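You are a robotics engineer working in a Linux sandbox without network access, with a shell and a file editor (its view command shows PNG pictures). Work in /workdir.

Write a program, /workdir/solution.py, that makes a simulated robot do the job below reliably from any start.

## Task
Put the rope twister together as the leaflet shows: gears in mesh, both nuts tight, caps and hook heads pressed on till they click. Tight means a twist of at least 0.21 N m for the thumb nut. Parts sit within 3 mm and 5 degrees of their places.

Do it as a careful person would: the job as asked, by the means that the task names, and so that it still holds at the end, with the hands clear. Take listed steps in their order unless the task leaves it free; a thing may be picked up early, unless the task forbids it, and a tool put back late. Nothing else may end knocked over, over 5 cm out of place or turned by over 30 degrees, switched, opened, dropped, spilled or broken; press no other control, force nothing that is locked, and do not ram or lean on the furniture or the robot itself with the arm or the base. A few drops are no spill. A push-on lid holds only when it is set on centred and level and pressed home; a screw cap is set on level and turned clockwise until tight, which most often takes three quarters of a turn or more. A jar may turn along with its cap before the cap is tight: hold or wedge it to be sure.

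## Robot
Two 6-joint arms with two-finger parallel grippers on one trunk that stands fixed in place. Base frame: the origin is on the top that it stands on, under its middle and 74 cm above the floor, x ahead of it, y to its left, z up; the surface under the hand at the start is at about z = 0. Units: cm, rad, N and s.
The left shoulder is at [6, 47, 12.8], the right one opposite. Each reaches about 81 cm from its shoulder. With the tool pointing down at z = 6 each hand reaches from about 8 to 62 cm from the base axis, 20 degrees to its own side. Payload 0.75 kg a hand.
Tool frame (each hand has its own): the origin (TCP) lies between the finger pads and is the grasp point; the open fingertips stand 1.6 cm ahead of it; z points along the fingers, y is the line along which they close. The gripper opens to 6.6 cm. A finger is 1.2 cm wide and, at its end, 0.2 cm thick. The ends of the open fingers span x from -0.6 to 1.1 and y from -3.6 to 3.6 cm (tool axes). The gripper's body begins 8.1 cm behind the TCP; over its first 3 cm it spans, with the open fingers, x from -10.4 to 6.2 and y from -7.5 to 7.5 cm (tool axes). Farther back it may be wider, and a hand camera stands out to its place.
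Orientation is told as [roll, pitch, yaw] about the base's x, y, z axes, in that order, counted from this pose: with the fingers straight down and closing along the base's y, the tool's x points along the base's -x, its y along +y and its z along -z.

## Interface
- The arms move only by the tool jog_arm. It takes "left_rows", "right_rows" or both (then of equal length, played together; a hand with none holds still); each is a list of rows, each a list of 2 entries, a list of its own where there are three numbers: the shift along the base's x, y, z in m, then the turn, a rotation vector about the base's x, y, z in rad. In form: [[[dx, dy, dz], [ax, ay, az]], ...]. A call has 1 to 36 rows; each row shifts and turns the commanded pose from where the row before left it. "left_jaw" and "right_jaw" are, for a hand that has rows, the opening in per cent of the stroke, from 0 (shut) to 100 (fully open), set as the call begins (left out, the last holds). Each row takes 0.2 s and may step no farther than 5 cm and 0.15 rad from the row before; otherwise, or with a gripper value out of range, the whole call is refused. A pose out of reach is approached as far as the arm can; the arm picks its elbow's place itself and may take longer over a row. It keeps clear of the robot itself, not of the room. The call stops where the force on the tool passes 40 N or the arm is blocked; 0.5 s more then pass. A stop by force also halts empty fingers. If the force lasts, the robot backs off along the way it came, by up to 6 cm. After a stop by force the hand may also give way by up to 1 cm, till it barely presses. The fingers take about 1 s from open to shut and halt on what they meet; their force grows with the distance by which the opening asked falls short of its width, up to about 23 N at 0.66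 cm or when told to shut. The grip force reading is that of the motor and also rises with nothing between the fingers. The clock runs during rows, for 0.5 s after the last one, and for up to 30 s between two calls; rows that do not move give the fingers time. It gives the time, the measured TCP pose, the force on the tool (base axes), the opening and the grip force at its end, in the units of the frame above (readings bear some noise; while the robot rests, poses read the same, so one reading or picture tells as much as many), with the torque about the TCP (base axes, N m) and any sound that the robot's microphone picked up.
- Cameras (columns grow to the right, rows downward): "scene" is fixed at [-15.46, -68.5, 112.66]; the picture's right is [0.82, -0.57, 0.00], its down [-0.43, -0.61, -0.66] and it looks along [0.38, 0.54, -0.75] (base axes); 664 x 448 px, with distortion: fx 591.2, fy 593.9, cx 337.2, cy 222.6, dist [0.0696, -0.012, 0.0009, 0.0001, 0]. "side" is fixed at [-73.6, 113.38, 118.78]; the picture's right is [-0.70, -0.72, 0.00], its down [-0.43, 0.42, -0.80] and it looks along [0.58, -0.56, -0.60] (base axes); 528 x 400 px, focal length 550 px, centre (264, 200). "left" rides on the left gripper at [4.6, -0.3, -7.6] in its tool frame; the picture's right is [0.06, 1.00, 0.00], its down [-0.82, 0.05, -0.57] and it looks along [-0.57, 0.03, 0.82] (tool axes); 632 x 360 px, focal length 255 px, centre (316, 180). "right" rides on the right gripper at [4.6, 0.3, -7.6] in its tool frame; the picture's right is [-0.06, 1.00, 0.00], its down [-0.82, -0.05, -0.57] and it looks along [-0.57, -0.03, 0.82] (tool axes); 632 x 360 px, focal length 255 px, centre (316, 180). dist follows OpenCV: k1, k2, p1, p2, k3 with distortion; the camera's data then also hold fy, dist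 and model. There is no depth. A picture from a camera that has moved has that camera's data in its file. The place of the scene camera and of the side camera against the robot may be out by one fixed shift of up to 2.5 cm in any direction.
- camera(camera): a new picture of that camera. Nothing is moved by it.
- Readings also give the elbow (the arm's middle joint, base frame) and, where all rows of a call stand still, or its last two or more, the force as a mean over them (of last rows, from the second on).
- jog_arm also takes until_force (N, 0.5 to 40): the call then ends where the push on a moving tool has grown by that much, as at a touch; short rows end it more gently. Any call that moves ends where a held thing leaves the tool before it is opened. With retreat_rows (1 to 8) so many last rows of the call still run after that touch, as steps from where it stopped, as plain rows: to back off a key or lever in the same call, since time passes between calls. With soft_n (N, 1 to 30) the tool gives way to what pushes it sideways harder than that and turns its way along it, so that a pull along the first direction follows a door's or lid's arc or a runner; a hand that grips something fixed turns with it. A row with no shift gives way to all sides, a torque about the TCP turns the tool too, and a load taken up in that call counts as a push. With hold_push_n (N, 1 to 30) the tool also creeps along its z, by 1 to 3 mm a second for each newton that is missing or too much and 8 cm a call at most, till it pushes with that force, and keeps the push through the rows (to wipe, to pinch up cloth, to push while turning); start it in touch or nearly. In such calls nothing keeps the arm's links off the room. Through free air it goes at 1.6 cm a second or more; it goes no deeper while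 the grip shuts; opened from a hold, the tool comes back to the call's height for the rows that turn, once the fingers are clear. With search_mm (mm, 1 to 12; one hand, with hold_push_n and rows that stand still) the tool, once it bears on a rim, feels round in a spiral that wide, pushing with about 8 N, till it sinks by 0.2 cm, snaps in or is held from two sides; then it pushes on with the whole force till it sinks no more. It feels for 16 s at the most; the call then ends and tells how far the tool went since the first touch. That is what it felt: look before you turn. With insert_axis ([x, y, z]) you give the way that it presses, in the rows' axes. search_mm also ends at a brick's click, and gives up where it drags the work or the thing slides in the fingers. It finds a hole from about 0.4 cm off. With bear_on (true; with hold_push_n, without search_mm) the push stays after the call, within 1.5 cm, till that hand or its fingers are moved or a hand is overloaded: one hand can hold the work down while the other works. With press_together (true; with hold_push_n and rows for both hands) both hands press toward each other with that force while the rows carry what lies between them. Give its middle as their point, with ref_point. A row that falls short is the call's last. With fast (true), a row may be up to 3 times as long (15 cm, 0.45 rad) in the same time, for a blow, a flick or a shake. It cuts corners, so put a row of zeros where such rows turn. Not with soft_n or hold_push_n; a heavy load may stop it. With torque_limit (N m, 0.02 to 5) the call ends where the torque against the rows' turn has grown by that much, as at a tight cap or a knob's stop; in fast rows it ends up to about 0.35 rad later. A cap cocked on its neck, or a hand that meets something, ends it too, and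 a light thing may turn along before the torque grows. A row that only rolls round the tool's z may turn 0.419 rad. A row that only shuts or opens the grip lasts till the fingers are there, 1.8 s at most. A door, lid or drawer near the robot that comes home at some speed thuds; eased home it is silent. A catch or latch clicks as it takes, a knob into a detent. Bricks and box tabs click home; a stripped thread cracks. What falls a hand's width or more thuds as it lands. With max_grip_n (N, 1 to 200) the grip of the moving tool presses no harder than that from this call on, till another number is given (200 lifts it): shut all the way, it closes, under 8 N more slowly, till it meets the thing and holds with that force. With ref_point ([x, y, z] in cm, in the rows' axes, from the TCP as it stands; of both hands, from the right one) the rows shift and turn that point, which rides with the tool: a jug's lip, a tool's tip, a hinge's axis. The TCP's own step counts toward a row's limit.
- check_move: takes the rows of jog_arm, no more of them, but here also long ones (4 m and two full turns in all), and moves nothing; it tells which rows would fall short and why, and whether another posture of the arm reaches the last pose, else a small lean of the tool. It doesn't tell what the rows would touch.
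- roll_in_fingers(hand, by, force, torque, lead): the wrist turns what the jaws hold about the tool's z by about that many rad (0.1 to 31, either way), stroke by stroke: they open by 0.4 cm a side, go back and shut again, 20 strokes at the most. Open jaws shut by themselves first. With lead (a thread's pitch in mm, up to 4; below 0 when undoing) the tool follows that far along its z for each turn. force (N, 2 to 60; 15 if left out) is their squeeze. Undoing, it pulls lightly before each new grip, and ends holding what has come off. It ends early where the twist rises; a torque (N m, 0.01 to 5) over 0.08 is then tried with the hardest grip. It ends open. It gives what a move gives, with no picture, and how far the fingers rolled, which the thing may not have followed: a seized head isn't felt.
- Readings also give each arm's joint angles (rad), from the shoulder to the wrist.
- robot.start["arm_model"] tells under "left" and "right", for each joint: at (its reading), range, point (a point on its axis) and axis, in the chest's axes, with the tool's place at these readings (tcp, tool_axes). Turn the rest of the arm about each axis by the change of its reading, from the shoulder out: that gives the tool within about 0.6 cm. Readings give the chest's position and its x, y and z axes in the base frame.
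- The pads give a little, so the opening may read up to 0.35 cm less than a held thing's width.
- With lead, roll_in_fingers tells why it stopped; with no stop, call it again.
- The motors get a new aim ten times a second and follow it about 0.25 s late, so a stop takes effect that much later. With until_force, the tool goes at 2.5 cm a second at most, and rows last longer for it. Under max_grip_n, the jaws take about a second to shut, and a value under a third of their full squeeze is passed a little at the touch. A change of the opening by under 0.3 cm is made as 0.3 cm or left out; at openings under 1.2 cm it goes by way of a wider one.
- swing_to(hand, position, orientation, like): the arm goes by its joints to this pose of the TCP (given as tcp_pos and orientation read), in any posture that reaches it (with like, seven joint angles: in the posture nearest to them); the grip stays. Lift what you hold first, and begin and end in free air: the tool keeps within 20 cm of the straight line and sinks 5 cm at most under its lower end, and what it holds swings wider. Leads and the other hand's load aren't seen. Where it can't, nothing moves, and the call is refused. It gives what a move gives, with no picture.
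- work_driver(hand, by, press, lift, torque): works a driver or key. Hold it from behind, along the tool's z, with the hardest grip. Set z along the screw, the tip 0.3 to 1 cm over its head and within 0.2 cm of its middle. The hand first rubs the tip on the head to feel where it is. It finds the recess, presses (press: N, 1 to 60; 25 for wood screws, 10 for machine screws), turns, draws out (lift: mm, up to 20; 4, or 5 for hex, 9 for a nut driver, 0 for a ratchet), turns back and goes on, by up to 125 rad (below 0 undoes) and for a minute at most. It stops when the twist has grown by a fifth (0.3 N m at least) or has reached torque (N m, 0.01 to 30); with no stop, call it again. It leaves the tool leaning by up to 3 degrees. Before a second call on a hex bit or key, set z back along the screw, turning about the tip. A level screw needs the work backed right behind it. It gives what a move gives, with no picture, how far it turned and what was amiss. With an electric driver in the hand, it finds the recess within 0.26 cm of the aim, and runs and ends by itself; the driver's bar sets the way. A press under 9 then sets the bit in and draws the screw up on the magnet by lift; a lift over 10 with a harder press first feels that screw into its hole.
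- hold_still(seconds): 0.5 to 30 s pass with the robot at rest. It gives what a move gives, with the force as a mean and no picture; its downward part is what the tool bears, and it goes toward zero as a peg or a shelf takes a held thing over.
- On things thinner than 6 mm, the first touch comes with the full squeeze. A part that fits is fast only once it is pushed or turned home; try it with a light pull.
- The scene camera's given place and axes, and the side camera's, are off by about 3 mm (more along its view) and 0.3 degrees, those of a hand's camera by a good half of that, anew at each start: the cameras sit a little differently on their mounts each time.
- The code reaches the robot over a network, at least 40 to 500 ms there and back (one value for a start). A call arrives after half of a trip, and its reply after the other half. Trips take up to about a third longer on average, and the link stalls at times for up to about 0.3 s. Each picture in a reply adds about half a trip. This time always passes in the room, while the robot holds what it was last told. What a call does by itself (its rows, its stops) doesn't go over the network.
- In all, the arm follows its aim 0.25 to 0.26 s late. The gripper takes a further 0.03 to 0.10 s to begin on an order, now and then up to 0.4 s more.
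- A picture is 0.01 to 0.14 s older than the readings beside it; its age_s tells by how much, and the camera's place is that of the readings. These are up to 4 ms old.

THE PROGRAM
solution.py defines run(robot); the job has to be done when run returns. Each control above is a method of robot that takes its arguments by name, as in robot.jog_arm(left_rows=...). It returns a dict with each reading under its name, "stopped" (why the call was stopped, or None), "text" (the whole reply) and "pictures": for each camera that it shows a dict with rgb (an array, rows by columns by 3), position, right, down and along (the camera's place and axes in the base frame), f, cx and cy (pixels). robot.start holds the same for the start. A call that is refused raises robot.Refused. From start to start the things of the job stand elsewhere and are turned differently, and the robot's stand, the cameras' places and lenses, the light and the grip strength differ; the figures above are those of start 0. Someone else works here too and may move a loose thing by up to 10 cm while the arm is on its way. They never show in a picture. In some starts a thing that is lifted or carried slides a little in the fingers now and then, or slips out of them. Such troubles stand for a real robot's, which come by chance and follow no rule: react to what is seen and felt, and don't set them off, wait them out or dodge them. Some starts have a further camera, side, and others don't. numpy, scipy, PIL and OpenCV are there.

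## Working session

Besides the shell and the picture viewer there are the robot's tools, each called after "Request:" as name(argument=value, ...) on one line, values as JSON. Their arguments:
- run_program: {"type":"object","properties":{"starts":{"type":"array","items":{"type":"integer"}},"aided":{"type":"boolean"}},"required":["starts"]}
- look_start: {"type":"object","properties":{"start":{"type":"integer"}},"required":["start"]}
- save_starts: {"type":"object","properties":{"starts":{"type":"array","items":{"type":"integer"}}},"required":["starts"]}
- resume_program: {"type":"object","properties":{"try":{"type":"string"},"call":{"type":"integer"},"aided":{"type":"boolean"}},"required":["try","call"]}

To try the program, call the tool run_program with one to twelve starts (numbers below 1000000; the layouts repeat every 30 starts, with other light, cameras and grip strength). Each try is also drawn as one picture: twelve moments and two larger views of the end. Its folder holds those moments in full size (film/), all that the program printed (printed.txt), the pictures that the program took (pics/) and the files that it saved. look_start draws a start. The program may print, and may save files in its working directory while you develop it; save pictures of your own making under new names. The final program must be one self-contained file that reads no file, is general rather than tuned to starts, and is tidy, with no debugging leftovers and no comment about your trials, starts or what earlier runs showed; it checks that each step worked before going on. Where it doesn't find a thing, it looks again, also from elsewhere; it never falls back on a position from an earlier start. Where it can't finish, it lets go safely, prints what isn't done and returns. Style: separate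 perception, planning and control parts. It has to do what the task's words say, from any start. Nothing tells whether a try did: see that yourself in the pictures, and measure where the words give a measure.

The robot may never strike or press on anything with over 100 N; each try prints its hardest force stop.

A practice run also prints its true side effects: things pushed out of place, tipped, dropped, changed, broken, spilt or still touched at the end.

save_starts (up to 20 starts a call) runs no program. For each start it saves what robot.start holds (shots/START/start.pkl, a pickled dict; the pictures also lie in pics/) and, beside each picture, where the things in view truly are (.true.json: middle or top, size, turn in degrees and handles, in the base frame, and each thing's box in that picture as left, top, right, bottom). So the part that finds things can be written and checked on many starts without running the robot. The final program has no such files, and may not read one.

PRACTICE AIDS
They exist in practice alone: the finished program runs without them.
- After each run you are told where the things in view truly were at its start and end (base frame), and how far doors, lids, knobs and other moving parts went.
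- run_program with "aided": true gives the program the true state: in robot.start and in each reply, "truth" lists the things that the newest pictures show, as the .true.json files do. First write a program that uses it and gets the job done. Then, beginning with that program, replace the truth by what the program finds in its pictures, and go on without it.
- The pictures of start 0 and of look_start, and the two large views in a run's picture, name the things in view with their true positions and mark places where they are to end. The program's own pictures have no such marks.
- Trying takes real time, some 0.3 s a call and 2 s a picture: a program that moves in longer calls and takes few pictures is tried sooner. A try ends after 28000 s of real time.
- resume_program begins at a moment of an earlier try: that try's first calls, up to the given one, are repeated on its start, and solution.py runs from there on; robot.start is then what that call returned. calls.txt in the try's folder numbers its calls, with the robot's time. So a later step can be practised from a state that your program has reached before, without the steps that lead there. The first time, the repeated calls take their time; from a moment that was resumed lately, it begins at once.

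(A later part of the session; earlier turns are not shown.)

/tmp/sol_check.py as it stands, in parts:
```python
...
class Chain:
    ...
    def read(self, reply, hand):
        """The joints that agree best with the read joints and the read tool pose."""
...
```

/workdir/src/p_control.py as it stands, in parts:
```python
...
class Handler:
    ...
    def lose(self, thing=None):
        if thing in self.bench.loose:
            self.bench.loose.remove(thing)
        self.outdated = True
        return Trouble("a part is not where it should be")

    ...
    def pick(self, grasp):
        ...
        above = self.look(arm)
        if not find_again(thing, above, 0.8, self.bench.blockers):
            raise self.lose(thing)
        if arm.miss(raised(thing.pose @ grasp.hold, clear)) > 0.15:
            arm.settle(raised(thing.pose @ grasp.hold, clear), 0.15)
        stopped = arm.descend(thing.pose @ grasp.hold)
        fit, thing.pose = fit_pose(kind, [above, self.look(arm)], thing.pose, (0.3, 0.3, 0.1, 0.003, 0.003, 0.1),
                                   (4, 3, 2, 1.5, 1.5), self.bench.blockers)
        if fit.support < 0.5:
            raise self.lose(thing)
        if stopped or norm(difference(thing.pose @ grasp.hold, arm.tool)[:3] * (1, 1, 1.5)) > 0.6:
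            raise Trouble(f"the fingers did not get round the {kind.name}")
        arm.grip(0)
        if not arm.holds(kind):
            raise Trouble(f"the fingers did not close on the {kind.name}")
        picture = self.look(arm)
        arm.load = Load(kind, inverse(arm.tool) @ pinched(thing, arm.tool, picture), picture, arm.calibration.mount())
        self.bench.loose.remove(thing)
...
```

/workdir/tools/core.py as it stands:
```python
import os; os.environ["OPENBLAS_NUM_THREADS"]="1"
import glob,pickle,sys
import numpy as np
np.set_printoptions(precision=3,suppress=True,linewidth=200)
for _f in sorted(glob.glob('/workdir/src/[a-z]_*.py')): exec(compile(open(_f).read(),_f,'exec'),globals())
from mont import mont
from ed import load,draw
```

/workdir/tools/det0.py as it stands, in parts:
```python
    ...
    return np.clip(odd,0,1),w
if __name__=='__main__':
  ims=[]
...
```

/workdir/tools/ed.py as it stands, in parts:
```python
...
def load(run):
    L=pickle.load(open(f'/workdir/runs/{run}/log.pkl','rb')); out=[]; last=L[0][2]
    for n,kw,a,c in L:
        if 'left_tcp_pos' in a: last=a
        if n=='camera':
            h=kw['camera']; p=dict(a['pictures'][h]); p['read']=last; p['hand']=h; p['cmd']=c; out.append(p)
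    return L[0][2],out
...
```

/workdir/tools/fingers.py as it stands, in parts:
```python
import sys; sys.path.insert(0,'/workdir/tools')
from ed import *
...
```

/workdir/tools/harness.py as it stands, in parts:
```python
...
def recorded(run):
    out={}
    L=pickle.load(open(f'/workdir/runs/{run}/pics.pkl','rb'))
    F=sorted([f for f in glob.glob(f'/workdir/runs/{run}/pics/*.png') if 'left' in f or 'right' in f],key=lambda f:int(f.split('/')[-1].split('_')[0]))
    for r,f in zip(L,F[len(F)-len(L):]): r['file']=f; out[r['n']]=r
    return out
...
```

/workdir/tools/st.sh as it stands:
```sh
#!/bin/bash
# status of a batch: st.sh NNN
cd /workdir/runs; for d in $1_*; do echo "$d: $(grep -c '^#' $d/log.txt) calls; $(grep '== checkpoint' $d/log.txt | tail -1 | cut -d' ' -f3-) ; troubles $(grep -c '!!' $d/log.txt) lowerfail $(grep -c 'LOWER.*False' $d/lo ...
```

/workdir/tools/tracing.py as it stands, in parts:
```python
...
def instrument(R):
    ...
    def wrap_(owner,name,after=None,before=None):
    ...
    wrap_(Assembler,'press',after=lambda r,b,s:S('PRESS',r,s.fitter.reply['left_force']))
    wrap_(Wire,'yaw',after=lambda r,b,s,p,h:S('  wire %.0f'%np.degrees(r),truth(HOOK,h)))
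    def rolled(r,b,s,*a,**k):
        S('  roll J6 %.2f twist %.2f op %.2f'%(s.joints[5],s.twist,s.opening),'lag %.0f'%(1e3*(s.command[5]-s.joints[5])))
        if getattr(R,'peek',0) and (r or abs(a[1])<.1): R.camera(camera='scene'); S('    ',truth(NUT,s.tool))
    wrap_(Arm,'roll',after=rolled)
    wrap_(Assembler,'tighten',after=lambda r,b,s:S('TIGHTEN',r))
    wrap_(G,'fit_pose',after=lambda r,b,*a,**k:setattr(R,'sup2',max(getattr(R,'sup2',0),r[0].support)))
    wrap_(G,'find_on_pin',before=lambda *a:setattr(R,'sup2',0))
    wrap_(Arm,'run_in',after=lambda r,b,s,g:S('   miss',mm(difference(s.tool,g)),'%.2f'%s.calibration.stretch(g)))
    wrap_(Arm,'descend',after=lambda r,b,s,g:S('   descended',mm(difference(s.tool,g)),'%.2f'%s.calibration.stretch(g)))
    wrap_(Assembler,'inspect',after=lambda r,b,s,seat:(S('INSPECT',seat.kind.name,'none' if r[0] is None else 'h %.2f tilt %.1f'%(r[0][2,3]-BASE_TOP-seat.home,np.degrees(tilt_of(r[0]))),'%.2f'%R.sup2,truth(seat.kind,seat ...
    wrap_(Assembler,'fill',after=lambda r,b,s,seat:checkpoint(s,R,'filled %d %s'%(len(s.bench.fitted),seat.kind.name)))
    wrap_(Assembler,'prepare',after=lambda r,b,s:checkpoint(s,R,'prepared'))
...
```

```bash
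cd /workdir && cat src/d_arm_model.py
```

```text
# ======================================================================================
# Perception: where the hands truly are
# ======================================================================================

class Chain:
    """An arm's nominal kinematics, in the terms of its motor readings."""

    UPRIGHT, FOLDED = 1.375, 3.337

    def __init__(self, start, hand):
        model = start["arm_model"][hand]
        self.used = [i for i, axis in enumerate(model["axis"]) if any(axis)]
        chest = pose(np.array(start["chest axes"]).T, start["chest position"])
        self.zero = np.array(model["at"])[self.used]
        self.limits = np.array(model["range"])[self.used]
        self.points = apply(chest, np.array(model["point"])[self.used])
        self.axes = unit(np.array(model["axis"])[self.used] @ chest[:3, :3].T)
        self.end = chest @ pose(Rotation.from_matrix(np.array(model["tool_axes"]).T).as_matrix(), model["tcp"])
        self.shoulder = self.points[1]
        self.upper_arm, self.forearm = norm(self.points[2] - self.points[1]), norm(self.points[4] - self.points[2])
        self.hand_length = norm(self.end[:3, 3] - self.points[4])

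    def links(self, joints):
        """The tool's pose, and a point on each joint's axis with its direction."""
        rotation, shift = np.eye(3), np.zeros(3)
        points, axes = np.empty((6, 3)), np.empty((6, 3))
        for i, angle in enumerate(joints - self.zero):
            points[i], axes[i] = rotation @ self.points[i] + shift, rotation @ self.axes[i]
            rotation = rotation @ turn(self.axes[i] * angle)
            shift = points[i] - rotation @ self.points[i]
        return pose(rotation, shift) @ self.end, points, axes

    def tool(self, joints):
        return self.links(joints)[0]

    def motion(self, joints):
        """The tool's shift and turn per unit turn of each joint."""
        tool, points, axes = self.links(joints)
        return np.vstack([np.cross(axes, tool[:3, 3] - points).T, axes.T])

    def solve(self, goal, joints, forward=None):
        """The joints near the given ones that put the tool at the goal, or None."""
        joints = np.array(joints, float)
        for _ in range(40):
            error = difference(goal, (forward or self.tool)(joints))
            if np.abs(error * (1, 1, 1, 20, 20, 20)).max() < 1e-3:
                return joints
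            step = np.linalg.lstsq(self.motion(joints), error, rcond=1e-4)[0]
            joints += step * min(1, 0.4 / np.abs(step).max())
        return None

    def allowed(self, joints, margin):
        inside = (joints > self.limits[:, 0] + margin) & (joints < self.limits[:, 1] - margin)
        return joints if inside.all() else None

    def wrist(self, goal):
        return goal[:3, 3] - self.hand_length * goal[:3, 2] - self.shoulder

    def stretch(self, goal):
        """The share of its full length to which the arm has to stretch for a goal."""
        return norm(self.wrist(goal)) / (self.upper_arm + self.forearm)

    def posture(self, goal):
        """The joints that put the tool at the goal with the elbow up, or None."""
        wrist = self.wrist(goal)
        if self.stretch(goal) > 0.992:
            return None
        spans = self.upper_arm, self.forearm, norm(wrist)
        elbow = np.arccos(np.clip((spans[0] ** 2 + spans[1] ** 2 - spans[2] ** 2) / (2 * spans[0] * spans[1]), -1, 1))
        rise = np.arctan2(wrist[2], norm(wrist[:2])) + np.arcsin(spans[1] * np.sin(elbow) / spans[2])
        heading = np.sign(self.axes[0, 2]) * np.arctan2(wrist[1], wrist[0])
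        joints = np.array([heading, self.UPRIGHT - rise, self.FOLDED - elbow, 0, 0, 0])
        straight, _, axes = self.links(joints)
        bend = np.cross(axes[4], straight[:3, 2])
        along, down, aside = np.array([straight[:3, 2], bend, np.cross(axes[3], bend)]) @ goal[:3, 2]
        joints[3:5] = np.arctan2(aside, down), np.arctan2(np.hypot(aside, down), along)
        unrolled, _, axes = self.links(joints)
        joints[5] = turn_vector(goal[:3, :3] @ unrolled[:3, :3].T) @ axes[5]
        return joints

    def read(self, reply, hand):
        """The joints that agree best with the read joints and the read tool pose."""
        joints = np.array(reply[hand + "_joint angles"])[self.used]
        told = pose(Rotation.from_euler("xyz", reply[hand + "_orientation"]).as_matrix() @ FINGERS_DOWN,
                    reply[hand + "_tcp_pos"])
        trust = np.repeat([100, 2000], 3)
        rows = np.vstack([self.motion(joints) * trust[:, None], 1600 * np.eye(6)])
        errors = np.r_[difference(told, self.tool(joints)) * trust, np.zeros(6)]
        return joints + np.linalg.lstsq(rows, errors, rcond=None)[0]

    def loads(self, joints):
        """The weight's torque on each joint, roughly, and that of a weight on the camera's side."""
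        tool, points, axes = self.links(joints)
        centres = np.vstack([points[0], (points[1:5] + points[2:6]) / 2, tool[:3, 3] - 13 * tool[:3, 2]])
        masses = np.array([0, 0.8, 0.9, 0.5, 0.3, 0.6])
        borne = np.cumsum(masses[::-1])[::-1]
        levers = np.cumsum((masses[:, None] * centres)[::-1], axis=0)[::-1] - borne[:, None] * points
        return (0.1 * (axes[:, 1] * levers[:, 0] - axes[:, 0] * levers[:, 1]),
                axes[:, 1] * tool[0, 0] - axes[:, 0] * tool[1, 0])


class Calibration:
    """Maps an arm's motor readings to the true pose of its tool and its camera."""

    OFFSETS, SAG, SIDE_SAG, GAIN, STAND, MOUNT = (slice(6 * i, 6 * i + 6) for i in range(6))
    LENS = slice(36, 40)
    SPREAD = np.r_[0.002, 0.015, 0.02, 0.06, 0.02, 0.03, np.full(6, 0.003), np.full(6, 0.002), np.full(6, 0.005),
                   3, 3, 0.15, 0.004, 0.004, 0.1, 0.03, 0.03, 0.05, 0.002, 0.002, 0.002, 1.5, 0.7, 0.7, 0.003]
    SCATTER = np.r_[0.015, 0.015, 0.015, 0.001, 0.001, 0.001]
    BATCH = 7

    def __init__(self, chain, hand):
        self.chain, self.hand, self.foot = chain, hand, upright(*chain.shoulder[:2])
        self.expected = np.zeros(len(self.SPREAD))
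        self.x = self.expected.copy()
        self.information = np.diag(self.SPREAD ** -2)
        self.sightings, self.count = [], 0

    def mount(self, x=None):
        return NOMINAL_MOUNT[self.hand] @ nudge((self.x if x is None else x)[self.MOUNT])

    def tool(self, joints, x=None, loads=None):
        x = self.x if x is None else x
        weight, side = self.chain.loads(joints) if loads is None else loads
        bent = (joints + x[self.OFFSETS] + x[self.SAG] * weight + x[self.SIDE_SAG] * side
                + x[self.GAIN] * (joints - self.chain.zero))
        return self.stand(x) @ self.chain.tool(bent)

    def stand(self, x=None):
        """The move from where the arm is meant to stand to where it does."""
        return self.foot @ nudge((self.x if x is None else x)[self.STAND]) @ inverse(self.foot)

    def footing(self):
        return (self.stand() @ self.foot)[:2, 3]

    def anchor(self):
        """Moves the frame so that this arm's foot stands where it is meant to. Returns that move."""
        stand = nudge(self.x[self.STAND])
        back = inverse(upright(*stand[:2, 3], 0, yaw_of(stand)))
        change = difference(back @ stand, np.eye(4)) - self.x[self.STAND]
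        self.x[self.STAND] += change
        self.expected[self.STAND] += change
        move = self.foot @ back @ inverse(self.foot)
        self.sightings = [(joints, loads, move @ seen, *rest) for joints, loads, seen, *rest in self.sightings]
        return move

    def stretch(self, goal):
        return self.chain.stretch(inverse(self.stand()) @ goal)

    def rough_solve(self, goal):
        """About the joints that put the true tool at the goal, or None if they are near their limits."""
        joints = self.chain.posture(inverse(self.stand()) @ goal)
        return None if joints is None else self.chain.allowed(joints - self.x[self.OFFSETS], 0.2)

    def solve(self, goal):
        """The joints, with the elbow up and within their limits, that put the true tool at the goal, or None."""
        joints = self.chain.posture(inverse(self.stand()) @ goal)
        joints = None if joints is None else self.chain.solve(goal, joints, self.tool)
        return None if joints is None else self.chain.allowed(joints, 0.04)

    def locate(self, picture):
        """Gives a picture the pose, lens and finger mask that this calibration predicts."""
        picture.pose = self.tool(picture.joints) @ self.mount()
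        picture.lens = picture.given_lens + self.x[self.LENS]
        picture.cover_fingers(self.mount())

    def learn_mount(self, pictures):
        """Finds the camera's seat on the hand from the fingers' edges."""
        views = [(p, Fingers(p.opening), lambda x: inverse(NOMINAL_MOUNT[self.hand] @ nudge(x)), ()) for p in pictures]
        for picture in pictures:
            picture.open = np.ones_like(picture.open)
        fit = fit_edges(views, np.zeros(6), (0.17, 0.17, 0.25, 0.003, 0.003, 0.003), (16, 12, 8, 4, 2, 1.5))
        self.expected[self.MOUNT] = self.x[self.MOUNT] = fit.x
        return fit.support > 0.6

    def add_sighting(self, picture, matches, base, to_camera):
        """Learns from what a picture of the base says about the camera's pose and lens."""
        errors, slopes = jacobian(
            lambda v: matches.misfit(picture, nudge(v) @ to_camera, picture.lens + v[6:]), np.zeros(10))
        root = np.sqrt(matches.weights / (1 + (errors / PIXEL_NOISE) ** 2)) / (3 * PIXEL_NOISE)
        square = np.linalg.qr(np.c_[slopes, errors] * root[:, None], mode="r")[:10]
        blur = square[:, :6] * self.SCATTER
        square = np.linalg.solve(np.linalg.cholesky(np.eye(10) + blur @ blur.T), square)
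        self.sightings.append((picture.joints, self.chain.loads(picture.joints), base @ inverse(to_camera),
                               picture.lens - picture.given_lens, square))
        self.count += 1
        for _ in range(2):
            information = self.refit()
        if self.count >= self.BATCH:
            self.expected, self.information, self.sightings = self.x.copy(), information, []

    def refit(self):
        """One step of the fit to the open sightings; the older ones are summed up in the expectation."""
        def misfit(x):
            mount, rows = self.mount(x), []
            for joints, loads, seen, lens, square in self.sightings:
                change = inverse(self.tool(joints, x, loads) @ mount) @ seen
                rows.append(square @ np.r_[change[:3, 3], cv2.Rodrigues(change[:3, :3])[0].ravel(),
                                           x[self.LENS] - lens, 1])
            return np.concatenate(rows)
        errors, slopes = jacobian(misfit, self.x, 1e-4)
        trust = np.repeat(1 / (1 + np.sum(errors.reshape(-1, 10) ** 2, axis=1) / 60), 10)
        information = slopes.T @ (slopes * trust[:, None]) + self.information
        self.x = self.x - np.linalg.solve(
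            information, slopes.T @ (trust * errors) + self.information @ (self.x - self.expected))
        return information
```

Request:
run_program(starts=[3,9,10,14], aided=true)

```text
start 3: the program ran to its end; ended at 1164 s after 711 calls; force stops 0; side effects: none; picture: runs/029_start3/film.png
truly, at the start (base frame, cm): centre gear middle [2.2, 32.9, 1.7], turned -110.0 degrees; crank gear middle [17.6, -1.3, 3.2], turned -166.0 degrees; horseshoe plate middle [29.8, 49.8, 0.5], turned -142.0 degrees; small gear middle [14.5, 10.5, 2.0], turned 75.0 degrees; small gear middle [39.5, 2.0, 2.0], turned 94.0 degrees; small gear middle [27.6, -10.9, 2.0], turned -167.0 degrees; plate spacer middle [33.1, 31.4, 0.7], turned 29.0 degrees; plate spacer middle [13.3, 33.9, 0.7], turned 126.0 degrees; hook head middle [20.2, 12.0, 2.1], turned -43.0 degrees; hook head middle [20.5, 32.5, 2.1], turned -165.0 degrees; hook head middle [38.7, -10.4, 2.1], turned 96.0 degrees; thumb nut middle [14.8, 17.9, 0.9], turned -124.0 degrees; axle cap middle [26.5, 32.9, 0.8], turned 153.0 degrees; thumb nut middle [17.8, -17.0, 0.9], turned -44.0 degrees; axle cap middle [51.9, -9.2, 0.8], turned -38.0 degrees; dowel blank middle [42.0, -47.7, 2.8], turned -90.0 degrees
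truly, at the end (base frame, cm): centre gear middle [29.5, 19.8, 3.5], turned -1.0 degrees; crank gear middle [29.6, 12.6, 5.0], turned -67.0 degrees; horseshoe plate middle [29.5, 20.8, 3.6], turned -90.0 degrees; small gear middle [34.0, 17.2, 3.8], turned 107.0 degrees; small gear middle [29.5, 25.0, 3.8], turned -129.0 degrees; small gear middle [25.0, 17.2, 3.8], turned -150.0 degrees; plate spacer middle [24.9, 22.4, 2.4], turned 73.0 degrees; plate spacer middle [34.0, 22.3, 2.4], turned 51.0 degrees; hook head middle [29.6, 24.9, 6.6], turned -113.0 degrees; hook head middle [34.0, 17.1, 6.6], turned -57.0 degrees; hook head middle [25.0, 17.2, 6.6], turned 111.0 degrees; thumb nut middle [34.0, 22.3, 5.0], turned 33.0 degrees; axle cap middle [29.5, 19.7, 6.1], turned 138.0 degrees; thumb nut middle [25.0, 22.4, 5.0], turned 6.0 degrees; axle cap middle [29.5, 12.9, 6.1], turned 157.0 degrees; guide bridge middle [26.5, -25.8, 1.1], turned -90.0 degrees

start 9: the program ran to its end; ended at 1585 s after 838 calls; force stops 0; side effects: none; picture: runs/029_start9/film.png
truly, at the start (base frame, cm): centre gear middle [14.6, 24.8, 1.7], turned 32.0 degrees; crank gear middle [40.0, -9.6, 3.2], turned -142.0 degrees; horseshoe plate middle [22.5, 43.2, 0.5], turned 98.0 degrees; small gear middle [37.5, -20.7, 2.0], turned 108.0 degrees; small gear middle [28.7, -4.0, 2.0], turned 69.0 degrees; small gear middle [30.5, -19.2, 2.0], turned 3.0 degrees; plate spacer middle [25.9, 33.6, 0.7], turned 105.0 degrees; plate spacer middle [47.1, 13.0, 0.7], turned -71.0 degrees; hook head middle [35.0, 32.9, 2.1], turned 174.0 degrees; hook head middle [43.2, 42.8, 2.1], turned -118.0 degrees; hook head middle [48.2, -10.7, 2.1], turned 11.0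 degrees; thumb nut middle [16.1, 13.3, 0.9], turned 52.0 degrees; axle cap middle [46.5, 1.6, 0.8], turned 137.0 degrees; thumb nut middle [24.0, 16.3, 0.9], turned 154.0 degrees; axle cap middle [22.9, 2.8, 0.8], turned 72.0 degrees; dowel blank middle [47.0, -52.7, 2.8], turned -90.0 degrees
truly, at the end (base frame, cm): centre gear middle [34.5, 14.8, 3.5], turned 97.0 degrees; crank gear middle [34.5, 7.6, 5.0], turned -87.0 degrees; horseshoe plate middle [34.5, 15.6, 3.6], turned -90.0 degrees; small gear middle [30.0, 12.1, 3.8], turned 166.0 degrees; small gear middle [39.0, 12.1, 3.8], turned -156.0 degrees; small gear middle [34.5, 19.9, 3.8], turned 56.0 degrees; plate spacer middle [39.0, 17.3, 2.4], turned 1.0 degrees; plate spacer middle [30.0, 17.3, 2.4], turned 49.0 degrees; hook head middle [39.0, 12.2, 6.6], turned 158.0 degrees; hook head middle [34.5, 19.9, 6.6], turned -114.0 degrees; hook head middle [30.0, 12.1, 6.6], turned -10.0 degrees; thumb nut middle [39.0, 17.4, 5.0], turned -150.0 degrees; axle cap middle [34.5, 8.0, 6.1], turned 62.0 degrees; thumb nut middle [30.0, 17.4, 5.0], turned -129.0 degrees; axle cap middle [34.5, 14.7, 6.1], turned 88.0 degrees; guide bridge middle [31.5, -30.8, 1.1], turned -90.0 degrees

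start 10: the program ran to its end; ended at 1328 s after 729 calls; force stops 0; side effects: none; picture: runs/029_start10/film.png
truly, at the start (base frame, cm): centre gear middle [37.3, 32.8, 1.7], turned 131.0 degrees; crank gear middle [13.8, -11.7, 3.2], turned -30.0 degrees; horseshoe plate middle [37.0, 47.3, 0.5], turned -1.0 degrees; small gear middle [9.9, 17.5, 2.0], turned 112.0 degrees; small gear middle [24.1, -5.6, 2.0], turned -55.0 degrees; small gear middle [15.1, 8.9, 2.0], turned -107.0 degrees; plate spacer middle [13.3, 26.6, 0.7], turned -108.0 degrees; plate spacer middle [18.9, 43.7, 0.7], turned -125.0 degrees; hook head middle [17.3, 15.5, 2.1], turned 120.0 degrees; hook head middle [36.1, -0.6, 2.1], turned -174.0 degrees; hook head middle [24.9, -14.0, 2.1], turned 140.0 degrees; thumb nut middle [44.9, -15.3, 0.9], turned -42.0 degrees; axle cap middle [32.2, -14.0, 0.8], turned -133.0 degrees; thumb nut middle [37.2, -6.2, 0.9], turned -27.0 degrees; axle cap middle [38.7, 4.9, 0.8], turned -120.0 degrees; dowel blank middle [42.0, -47.7, 2.8], turned -90.0 degrees
truly, at the end (base frame, cm): centre gear middle [29.5, 19.8, 3.5], turned 59.0 degrees; crank gear middle [29.5, 12.6, 5.0], turned -89.0 degrees; horseshoe plate middle [29.4, 20.7, 3.6], turned -90.0 degrees; small gear middle [29.5, 24.9, 3.8], turned 137.0 degrees; small gear middle [25.0, 17.1, 3.8], turned 165.0 degrees; small gear middle [34.0, 17.1, 3.8], turned -79.0 degrees; plate spacer middle [34.0, 22.3, 2.4], turned -169.0 degrees; hook head middle [34.0, 17.1, 6.6], turned -125.0 degrees; hook head middle [29.5, 24.9, 6.6], turned 22.0 degrees; hook head middle [25.0, 17.1, 6.6], turned 123.0 degrees; thumb nut middle [25.0, 22.4, 5.0], turned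 46.0 degrees; axle cap middle [29.5, 13.0, 6.1], turned -118.0 degrees; thumb nut middle [34.0, 22.4, 5.0], turned 139.0 degrees; axle cap middle [29.5, 19.7, 6.1], turned -137.0 degrees; guide bridge middle [26.5, -25.8, 1.1], turned -90.0 degrees; grooved backer middle [39.5, -26.0, 1.5], turned -90.0 degrees

start 14: the program ran to its end; ended at 1838 s after 845 calls; force stops 0; side effects: none; picture: runs/029_start14/film.png
truly, at the start (base frame, cm): centre gear middle [20.6, 36.2, 1.7], turned 116.0 degrees; crank gear middle [10.8, -2.9, 3.2], turned 67.0 degrees; horseshoe plate middle [42.8, 46.3, 0.5], turned -78.0 degrees; small gear middle [16.6, 20.0, 2.0], turned 38.0 degrees; small gear middle [41.7, -8.4, 2.0], turned 49.0 degrees; small gear middle [27.9, -14.5, 2.0], turned 49.0 degrees; plate spacer middle [29.2, 33.1, 0.7], turned -29.0 degrees; plate spacer middle [18.2, 44.9, 0.7], turned 116.0 degrees; hook head middle [39.9, -1.8, 2.1], turned 29.0 degrees; hook head middle [32.9, 2.4, 2.1], turned 13.0 degrees; hook head middle [37.8, 3.0, 2.1], turned 106.0 degrees; thumb nut middle [51.3, -14.0, 0.9], turned 129.0 degrees; axle cap middle [45.7, 4.5, 0.8], turned -177.0 degrees; thumb nut middle [33.3, -5.1, 0.9], turned 31.0 degrees; axle cap middle [24.5, -0.7, 0.8], turned 143.0 degrees; dowel blank middle [47.0, -47.7, 2.8], turned -90.0 degrees
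truly, at the end (base frame, cm): centre gear middle [34.5, 19.8, 3.5], turned 103.0 degrees; crank gear middle [34.5, 12.6, 5.0], turned -94.0 degrees; horseshoe plate middle [34.4, 20.7, 3.6], turned -90.0 degrees; small gear middle [39.0, 17.1, 3.8], turned 48.0 degrees; small gear middle [30.0, 17.2, 3.8], turned 110.0 degrees; small gear middle [34.5, 24.9, 3.8], turned 131.0 degrees; plate spacer middle [38.9, 22.3, 2.4], turned 31.0 degrees; plate spacer middle [30.0, 22.4, 2.4], turned 117.0 degrees; hook head middle [29.9, 17.2, 6.6], turned 44.0 degrees; hook head middle [34.5, 24.9, 6.7], turned 78.0 degrees; hook head middle [39.0, 17.1, 6.6], turned 134.0 degrees; thumb nut middle [30.0, 22.4, 5.0], turned -55.0 degrees; axle cap middle [34.5, 12.9, 6.1], turned -55.0 degrees; thumb nut middle [39.0, 22.4, 5.0], turned 135.0 degrees; axle cap middle [34.5, 19.8, 6.1], turned 171.0 degrees; guide bridge middle [31.5, -25.8, 1.1], turned -90.0 degrees
```

```bash
cd /workdir && bash tools/st.sh 029; grep -h '!!\|TIGHTEN\|PRESS' runs/029_*/log.txt | awk '{print $1,$2,($1=="!!"?$0:"")}' | sort | uniq -c; cp -r src /tmp/src_029
```

```text
029_start10: 512 calls; 725 filled 15 hook head real 1166 cpu 61 ; troubles 0 lowerfail 0 stocks 1 
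029_start14: 588 calls; 841 filled 15 hook head real 1499 cpu 91 ; troubles 1 lowerfail 0 stocks 2 
029_start3: 499 calls; 707 filled 15 hook head real 1046 cpu 59 ; troubles 0 lowerfail 0 stocks 1 
029_start9: 581 calls; 834 filled 15 hook head real 1325 cpu 70 ; troubles 1 lowerfail 0 stocks 2 
      1 !! TROUBLE !! TROUBLE a part is not where it should be
      1 !! TROUBLE !! TROUBLE the left arm was stopped on its way
     20 PRESS True 
     16 TIGHTEN True 
```

```bash
cd /workdir && grep -B8 -A14 'stopped on its way' runs/029_*/log.txt | cut -d/ -f2- | cut -c1-330; grep -B6 -A3 'not where it should' runs/029_*/log.txt | cut -d/ -f2- | cut -c1-260
```

```text
029_start14/log.txt-# 335 t679 jog_ l 4 [-0.05 -0.   -1.83]  -> [42.13, 50.5, 1.82] F [1.3, 0.2, 4.0] op 4.59  
029_start14/log.txt-   descended (-1.4 -0.7 -0.2|0 4 -1) 0.61
029_start14/log.txt-# 337 t681 jog_ l 1 [0. 0. 0.] {'left_jaw': 0.0} -> [42.15, 50.4, 1.73] F [1.5, 0.8, 6.5] op 2.86  
029_start14/log.txt-  pinched (-1.5 -2.0 -0.2|-1 1 -31)
029_start14/log.txt-  load 107 [ 0.34 -5.24  1.84] bias (0.0 0.0 0.0|-0 0 0)
029_start14/log.txt-# 339 t684 jog_ l 5 [ 0.69 -0.14  5.71]  -> [42.35, 50.29, 5.79] F [0.2, 0.9, -5.2] op 3.07  
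029_start14/log.txt-  follow True 0.41 (-0.5 8.9 20.6|-107 -215 27) [42.25 46.75 2.09] yaw 100 tilt 13.6 TRUE [42.8, 46.4, 0.5] yaw -79.0 tilt 0
029_start14/log.txt-# 341 t686 jog_ l 11 [ -7.25 -26.23   6.07]  -> [42.46, 50.37, 6.29] F [-0.1, 0.9, 0.3] op 0.0 stopped in row 1 (left hand): the held thing left the tool; the commanded pose is now the measured one stopped in row 1 (left hand): the held thing left the tool; the commanded pose is now the measured one
029_start14/log.txt:!! TROUBLE the left arm was stopped on its way
029_start14/log.txt-# 342 t688 jog_ l 3 [0. 0. 0.]  -> [42.45, 50.27, 6.3] F [1.3, -1.0, 1.1] op 0.0  
029_start14/log.txt-# 343 t690 jog_ l 1 [0. 0. 0.] {'left_jaw': 12.88} -> [42.43, 50.33, 6.26] F [0.6, 0.3, -0.3] op 0.8  
029_start14/log.txt-# 344 t692 jog_ l 6 [ 0.15 -0.04  5.9 ]  -> [42.52, 50.23, 11.0] F [0.8, 0.9, -4.5] op 0.8  
029_start14/log.txt-# 345 t695 jog_ l 11 [ -8.09 -31.12  -3.45] {'left_jaw': 100.0} -> [34.56, 19.78, 8.86] F [-5.6, 5.1, -0.3] op 6.6  
029_start14/log.txt-  sight l (-0.0 -0.0 -0.0|-0 -0 -0)
029_start14/log.txt-# 347 t706 jog_ l 13 [-0.01  0.31 -0.01] {'left_jaw': 100.0} -> [34.66, 19.62, 9.03] F [-1.2, 1.5, 2.4] op 6.6  
029_start14/log.txt-  sight l (-0.2 0.0 -0.0|-0 -1 -0)
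029_start14/log.txt-# 349 t720 jog_ l 32 [-0.57 -0.15 -0.02] {'left_jaw': 100.0} -> [34.12, 19.44, 9.02] F [-3.5, 2.9, 1.0] op 6.6  
029_start14/log.txt-  sight l (0.3 -0.2 -0.1|1 1 0)
029_start14/log.txt-INSPECT horseshoe plate none 0.32 TRUE [42.8, 46.4, 0.5] yaw -79.0 tilt 0
029_start14/log.txt-# 351 t734 jog_ l 26 [-5.28 19.55 12.85]  -> [29.27, 38.47, 21.59] F [6.5, -3.6, 0.9] op 6.6  
029_start14/log.txt-# 352 t738 jog_ r 15 [-23.71  28.6    1.61] {'right_jaw': 100.0} -> [5.65, -7.47, 24.57] F [0.2, -6.8, -2.9] op 6.6  
029_start14/log.txt-  sight r (0.0 -0.0 -0.0|-0 0 -0)
029_start14/log.txt-# 354 t741 jog_ r 7 [15.73 -1.69 -0.36] {'right_jaw': 100.0} -> [21.09, -8.98, 24.58] F [-1.7, -1.4, 2.0] op 6.6  
029_start9/log.txt-   miss (0.8 -2.6 -9.3|20 16 21) 0.81
029_start9/log.txt-  again True 0.77 [21.43 1.89 0.04] yaw -0 tilt 0.0 (-0.8 0.0 -0.2|0 -1 -0) TRUE [22.9, 2.8, 0.8] yaw 72.0 tilt 0
029_start9/log.txt-# 579 t1139 jog_ l 13 [-0.16  0.23  0.92]  -> [23.16, 2.05, 4.24] F [1.5, -3.4, 3.0] op 3.45  
029_start9/log.txt-   miss (0.3 -0.7 0.6|-3 -1 -2) 0.81
029_start9/log.txt-# 580 t1141 jog_ l 4 [-0.06  0.03 -2.14]  -> [23.08, 2.14, 2.21] F [0.0, -2.3, 2.6] op 3.45  
029_start9/log.txt-   descended (-0.1 0.4 1.2|-1 -1 1) 0.81
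029_start9/log.txt:!! TROUBLE a part is not where it should be
029_start9/log.txt-# 582 t1142 jog_ l 3 [0.   0.   0.21]  -> [23.08, 2.26, 2.08] F [1.5, -3.1, 2.2] op 3.45  
029_start9/log.txt-# 583 t1144 jog_ l 1 [0. 0. 0.] {'left_jaw': 65.15} -> [23.05, 2.26, 2.04] F [1.4, -2.5, 2.5] op 4.35  
029_start9/log.txt-# 584 t1146 jog_ l 6 [ 0.25 -0.3   7.32]  -> [23.18, 2.24, 7.1] F [0.1, 1.1, -5.1] op 4.35  
```

```bash
cd /workdir && cat tools/ev.py | head -30; grep -n -B14 'not where it should' runs/029_start9/log.txt | head -9 | cut -c1-220; cat > /tmp/v.py <<'E'
import sys; sys.path.insert(0,'/workdir/tools')
from harness import *
def grid(items,out,cols=2,s=1):
    ims=[]
    for run,n in items:
        r=recorded(run)[n]; im=cv2.imread(r['file']); cv2.putText(im,'%s %d'%(run,n),(5,15),0,.5,(0,0,255),1); ims.append(cv2.resize(im,None,fx=s,fy=s,interpolation=cv2.INTER_CUBIC))
    while len(ims)%cols: ims.append(ims[0]*0)
    cv2.imwrite(out,np.vstack([np.hstack(ims[i:i+cols]) for i in range(0,len(ims),cols)]))
if __name__=='__main__':
    it=[]
    for a in sys.argv[1:]:
        run,ns=a.split(':'); it+=[(run,int(n)) for n in ns.split(',')]
    grid(it,'/tmp/v.png')
E
cp /tmp/v.py tools/v.py; python3 tools/v.py 029_start14:338,340 029_start9:578,581
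```

```text
from harness import *
def events(run): return pickle.load(open(f'/workdir/runs/{run}/events.pkl','rb'))
def crop(p,T,items=(),size=100,s=3,label=''):
    u=p.pixels([T[:3,3]])[0]; M=np.array([[s,0,s*(size/2-u[0])],[0,s,s*(size/2-u[1])]])
    im=cv2.warpAffine(np.ascontiguousarray(p.rgb[...,::-1]),M,(int(size*s),)*2,flags=cv2.INTER_CUBIC)
    for (S,X),c in zip(items,[(255,0,0),(0,0,255),(0,255,0)]*9):
        for v in visible_edges(p,S,inverse(p.pose)@X)[1]: cv2.circle(im,tuple(np.rint((v*s+M[:,2])*16).astype(int)),12,c,-1,cv2.LINE_AA,4)
    cv2.putText(im,label,(3,14),0,.5,(0,255,255),1); return im
883-  sight l (-0.1 -0.0 -0.0|-0 -0 0)
884-INSPECT thumb nut h -0.06 tilt 1.1 0.96 TRUE [30.0, 17.4, 5.0] yaw -129.0 tilt 0
885-== checkpoint 574 filled 10 thumb nut real 982 cpu 54
886-PICK axle cap left [21.35 2.02 0.00] yaw -0 tilt 0.0 lean 0.00 cost 0.0 
887-# 575 t1132 jog_ l 23 [ -7.55 -15.17  -4.18] {'left_jaw': 51.52} -> [23.19, 2.4, 8.51] F [-0.5, 0.4, 2.5] op 3.45  
888-  sight l (0.0 0.0 0.0|-0 -0 0)
889-  again True 0.91 [21.51 1.89 0.06] yaw -0 tilt 0.1 (1.6 -1.3 0.6|0 1 0) TRUE [22.9, 2.8, 0.8] yaw 72.0 tilt 0
890-# 577 t1135 jog_ l 10 [ 0.08 -0.2  -5.31]  -> [23.31, 1.87, 3.27] F [0.7, -0.2, 2.1] op 3.45  
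891-   miss (0.8 -2.6 -9.3|20 16 21) 0.81
```

View /tmp/v.png

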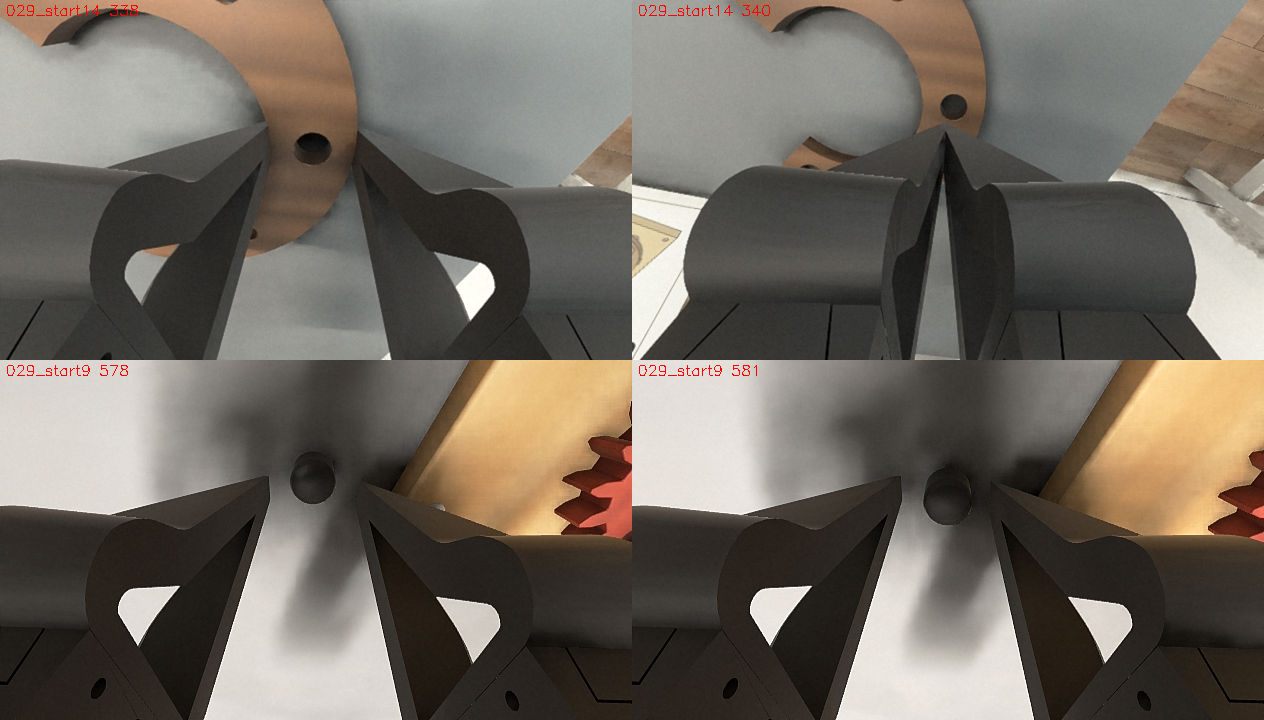

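```bash
cd /workdir && grep -n "camera" tools/dev.py | head -5; ls runs/029_start14 runs/029_start14/pics | head -20; cat runs/029_start14/pics/$(ls runs/029_start14/pics | grep json | head -1) | head -c 700; echo; sed -n 338,343p runs/029_start14/calls.txt | cut -c1-200; python3 - <<'E'
import pickle
L=pickle.load(open('/workdir/runs/005_start0/log.pkl','rb'))
print(type(L),len(L)); x=L[0] if isinstance(L,list) else L
print(x.keys() if hasattr(x,'keys') else [type(i) for i in x])
E
```

```text
27:        return s.call('camera',camera=c)
runs/029_start14:
calls.txt
ck
events.pkl
film
film.png
log.txt
moves.pkl
pics
pics.pkl
printed.txt
solution.py

runs/029_start14/pics:
000_left.json
000_left.png
000_right.json
000_right.png
000_scene.json
000_scene.png
{"position": [25.81, 33.43, 35.8], "right": [-0.0563, 0.9984, 0.0055], "down": [0.8196, 0.0431, 0.5712], "along": [0.57, 0.0367, -0.8208], "f": 255.0, "cx": 316.0, "cy": 180.0, "age_s": 0.03}
338 681.5 s camera
339 683.9 s jog_arm
340 684.5 s camera
341 686.5 s jog_arm
342 688.3 s jog_arm
343 689.8 s jog_arm
<class 'list'> 121
[<class 'str'>, <class 'dict'>, <class 'dict'>, <class 'NoneType'>]
```

```bash
cd /workdir && python3 - <<'E'
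import pickle
L=pickle.load(open('/workdir/runs/005_start0/log.pkl','rb'))
for x in L:
    if x[0]=='camera':
        print([type(i) for i in x]); print(list(x[2].keys())); print(x[2].get('text')); break
E
```

```text
[<class 'str'>, <class 'dict'>, <class 'dict'>, <class 'dict'>]
['stopped', 'text', 'taken', 'pictures', 'real']
taken
```

```bash
cd /workdir && python3 - <<'E'
import re
p='src/p_control.py'; s=open(p).read()
s=s.replace("        if fit.support < 0.5:\n            raise self.lose(thing)","        if fit.support < 0.35:\n            raise self.lose(thing)")
open(p,'w').write(s)
p='tools/tracing.py'; s=open(p).read()
s=s.replace("    wrap_(G,'find_on_pin',before=","    wrap_(G,'fit_pose',after=lambda r,b,k,pics,*a,**kw:len(pics)>1 and S('  down',k.name,'%.2f'%r[0].support))\n    wrap_(G,'find_on_pin',before=")
open(p,'w').write(s)
E
```

```text
(no output)
```

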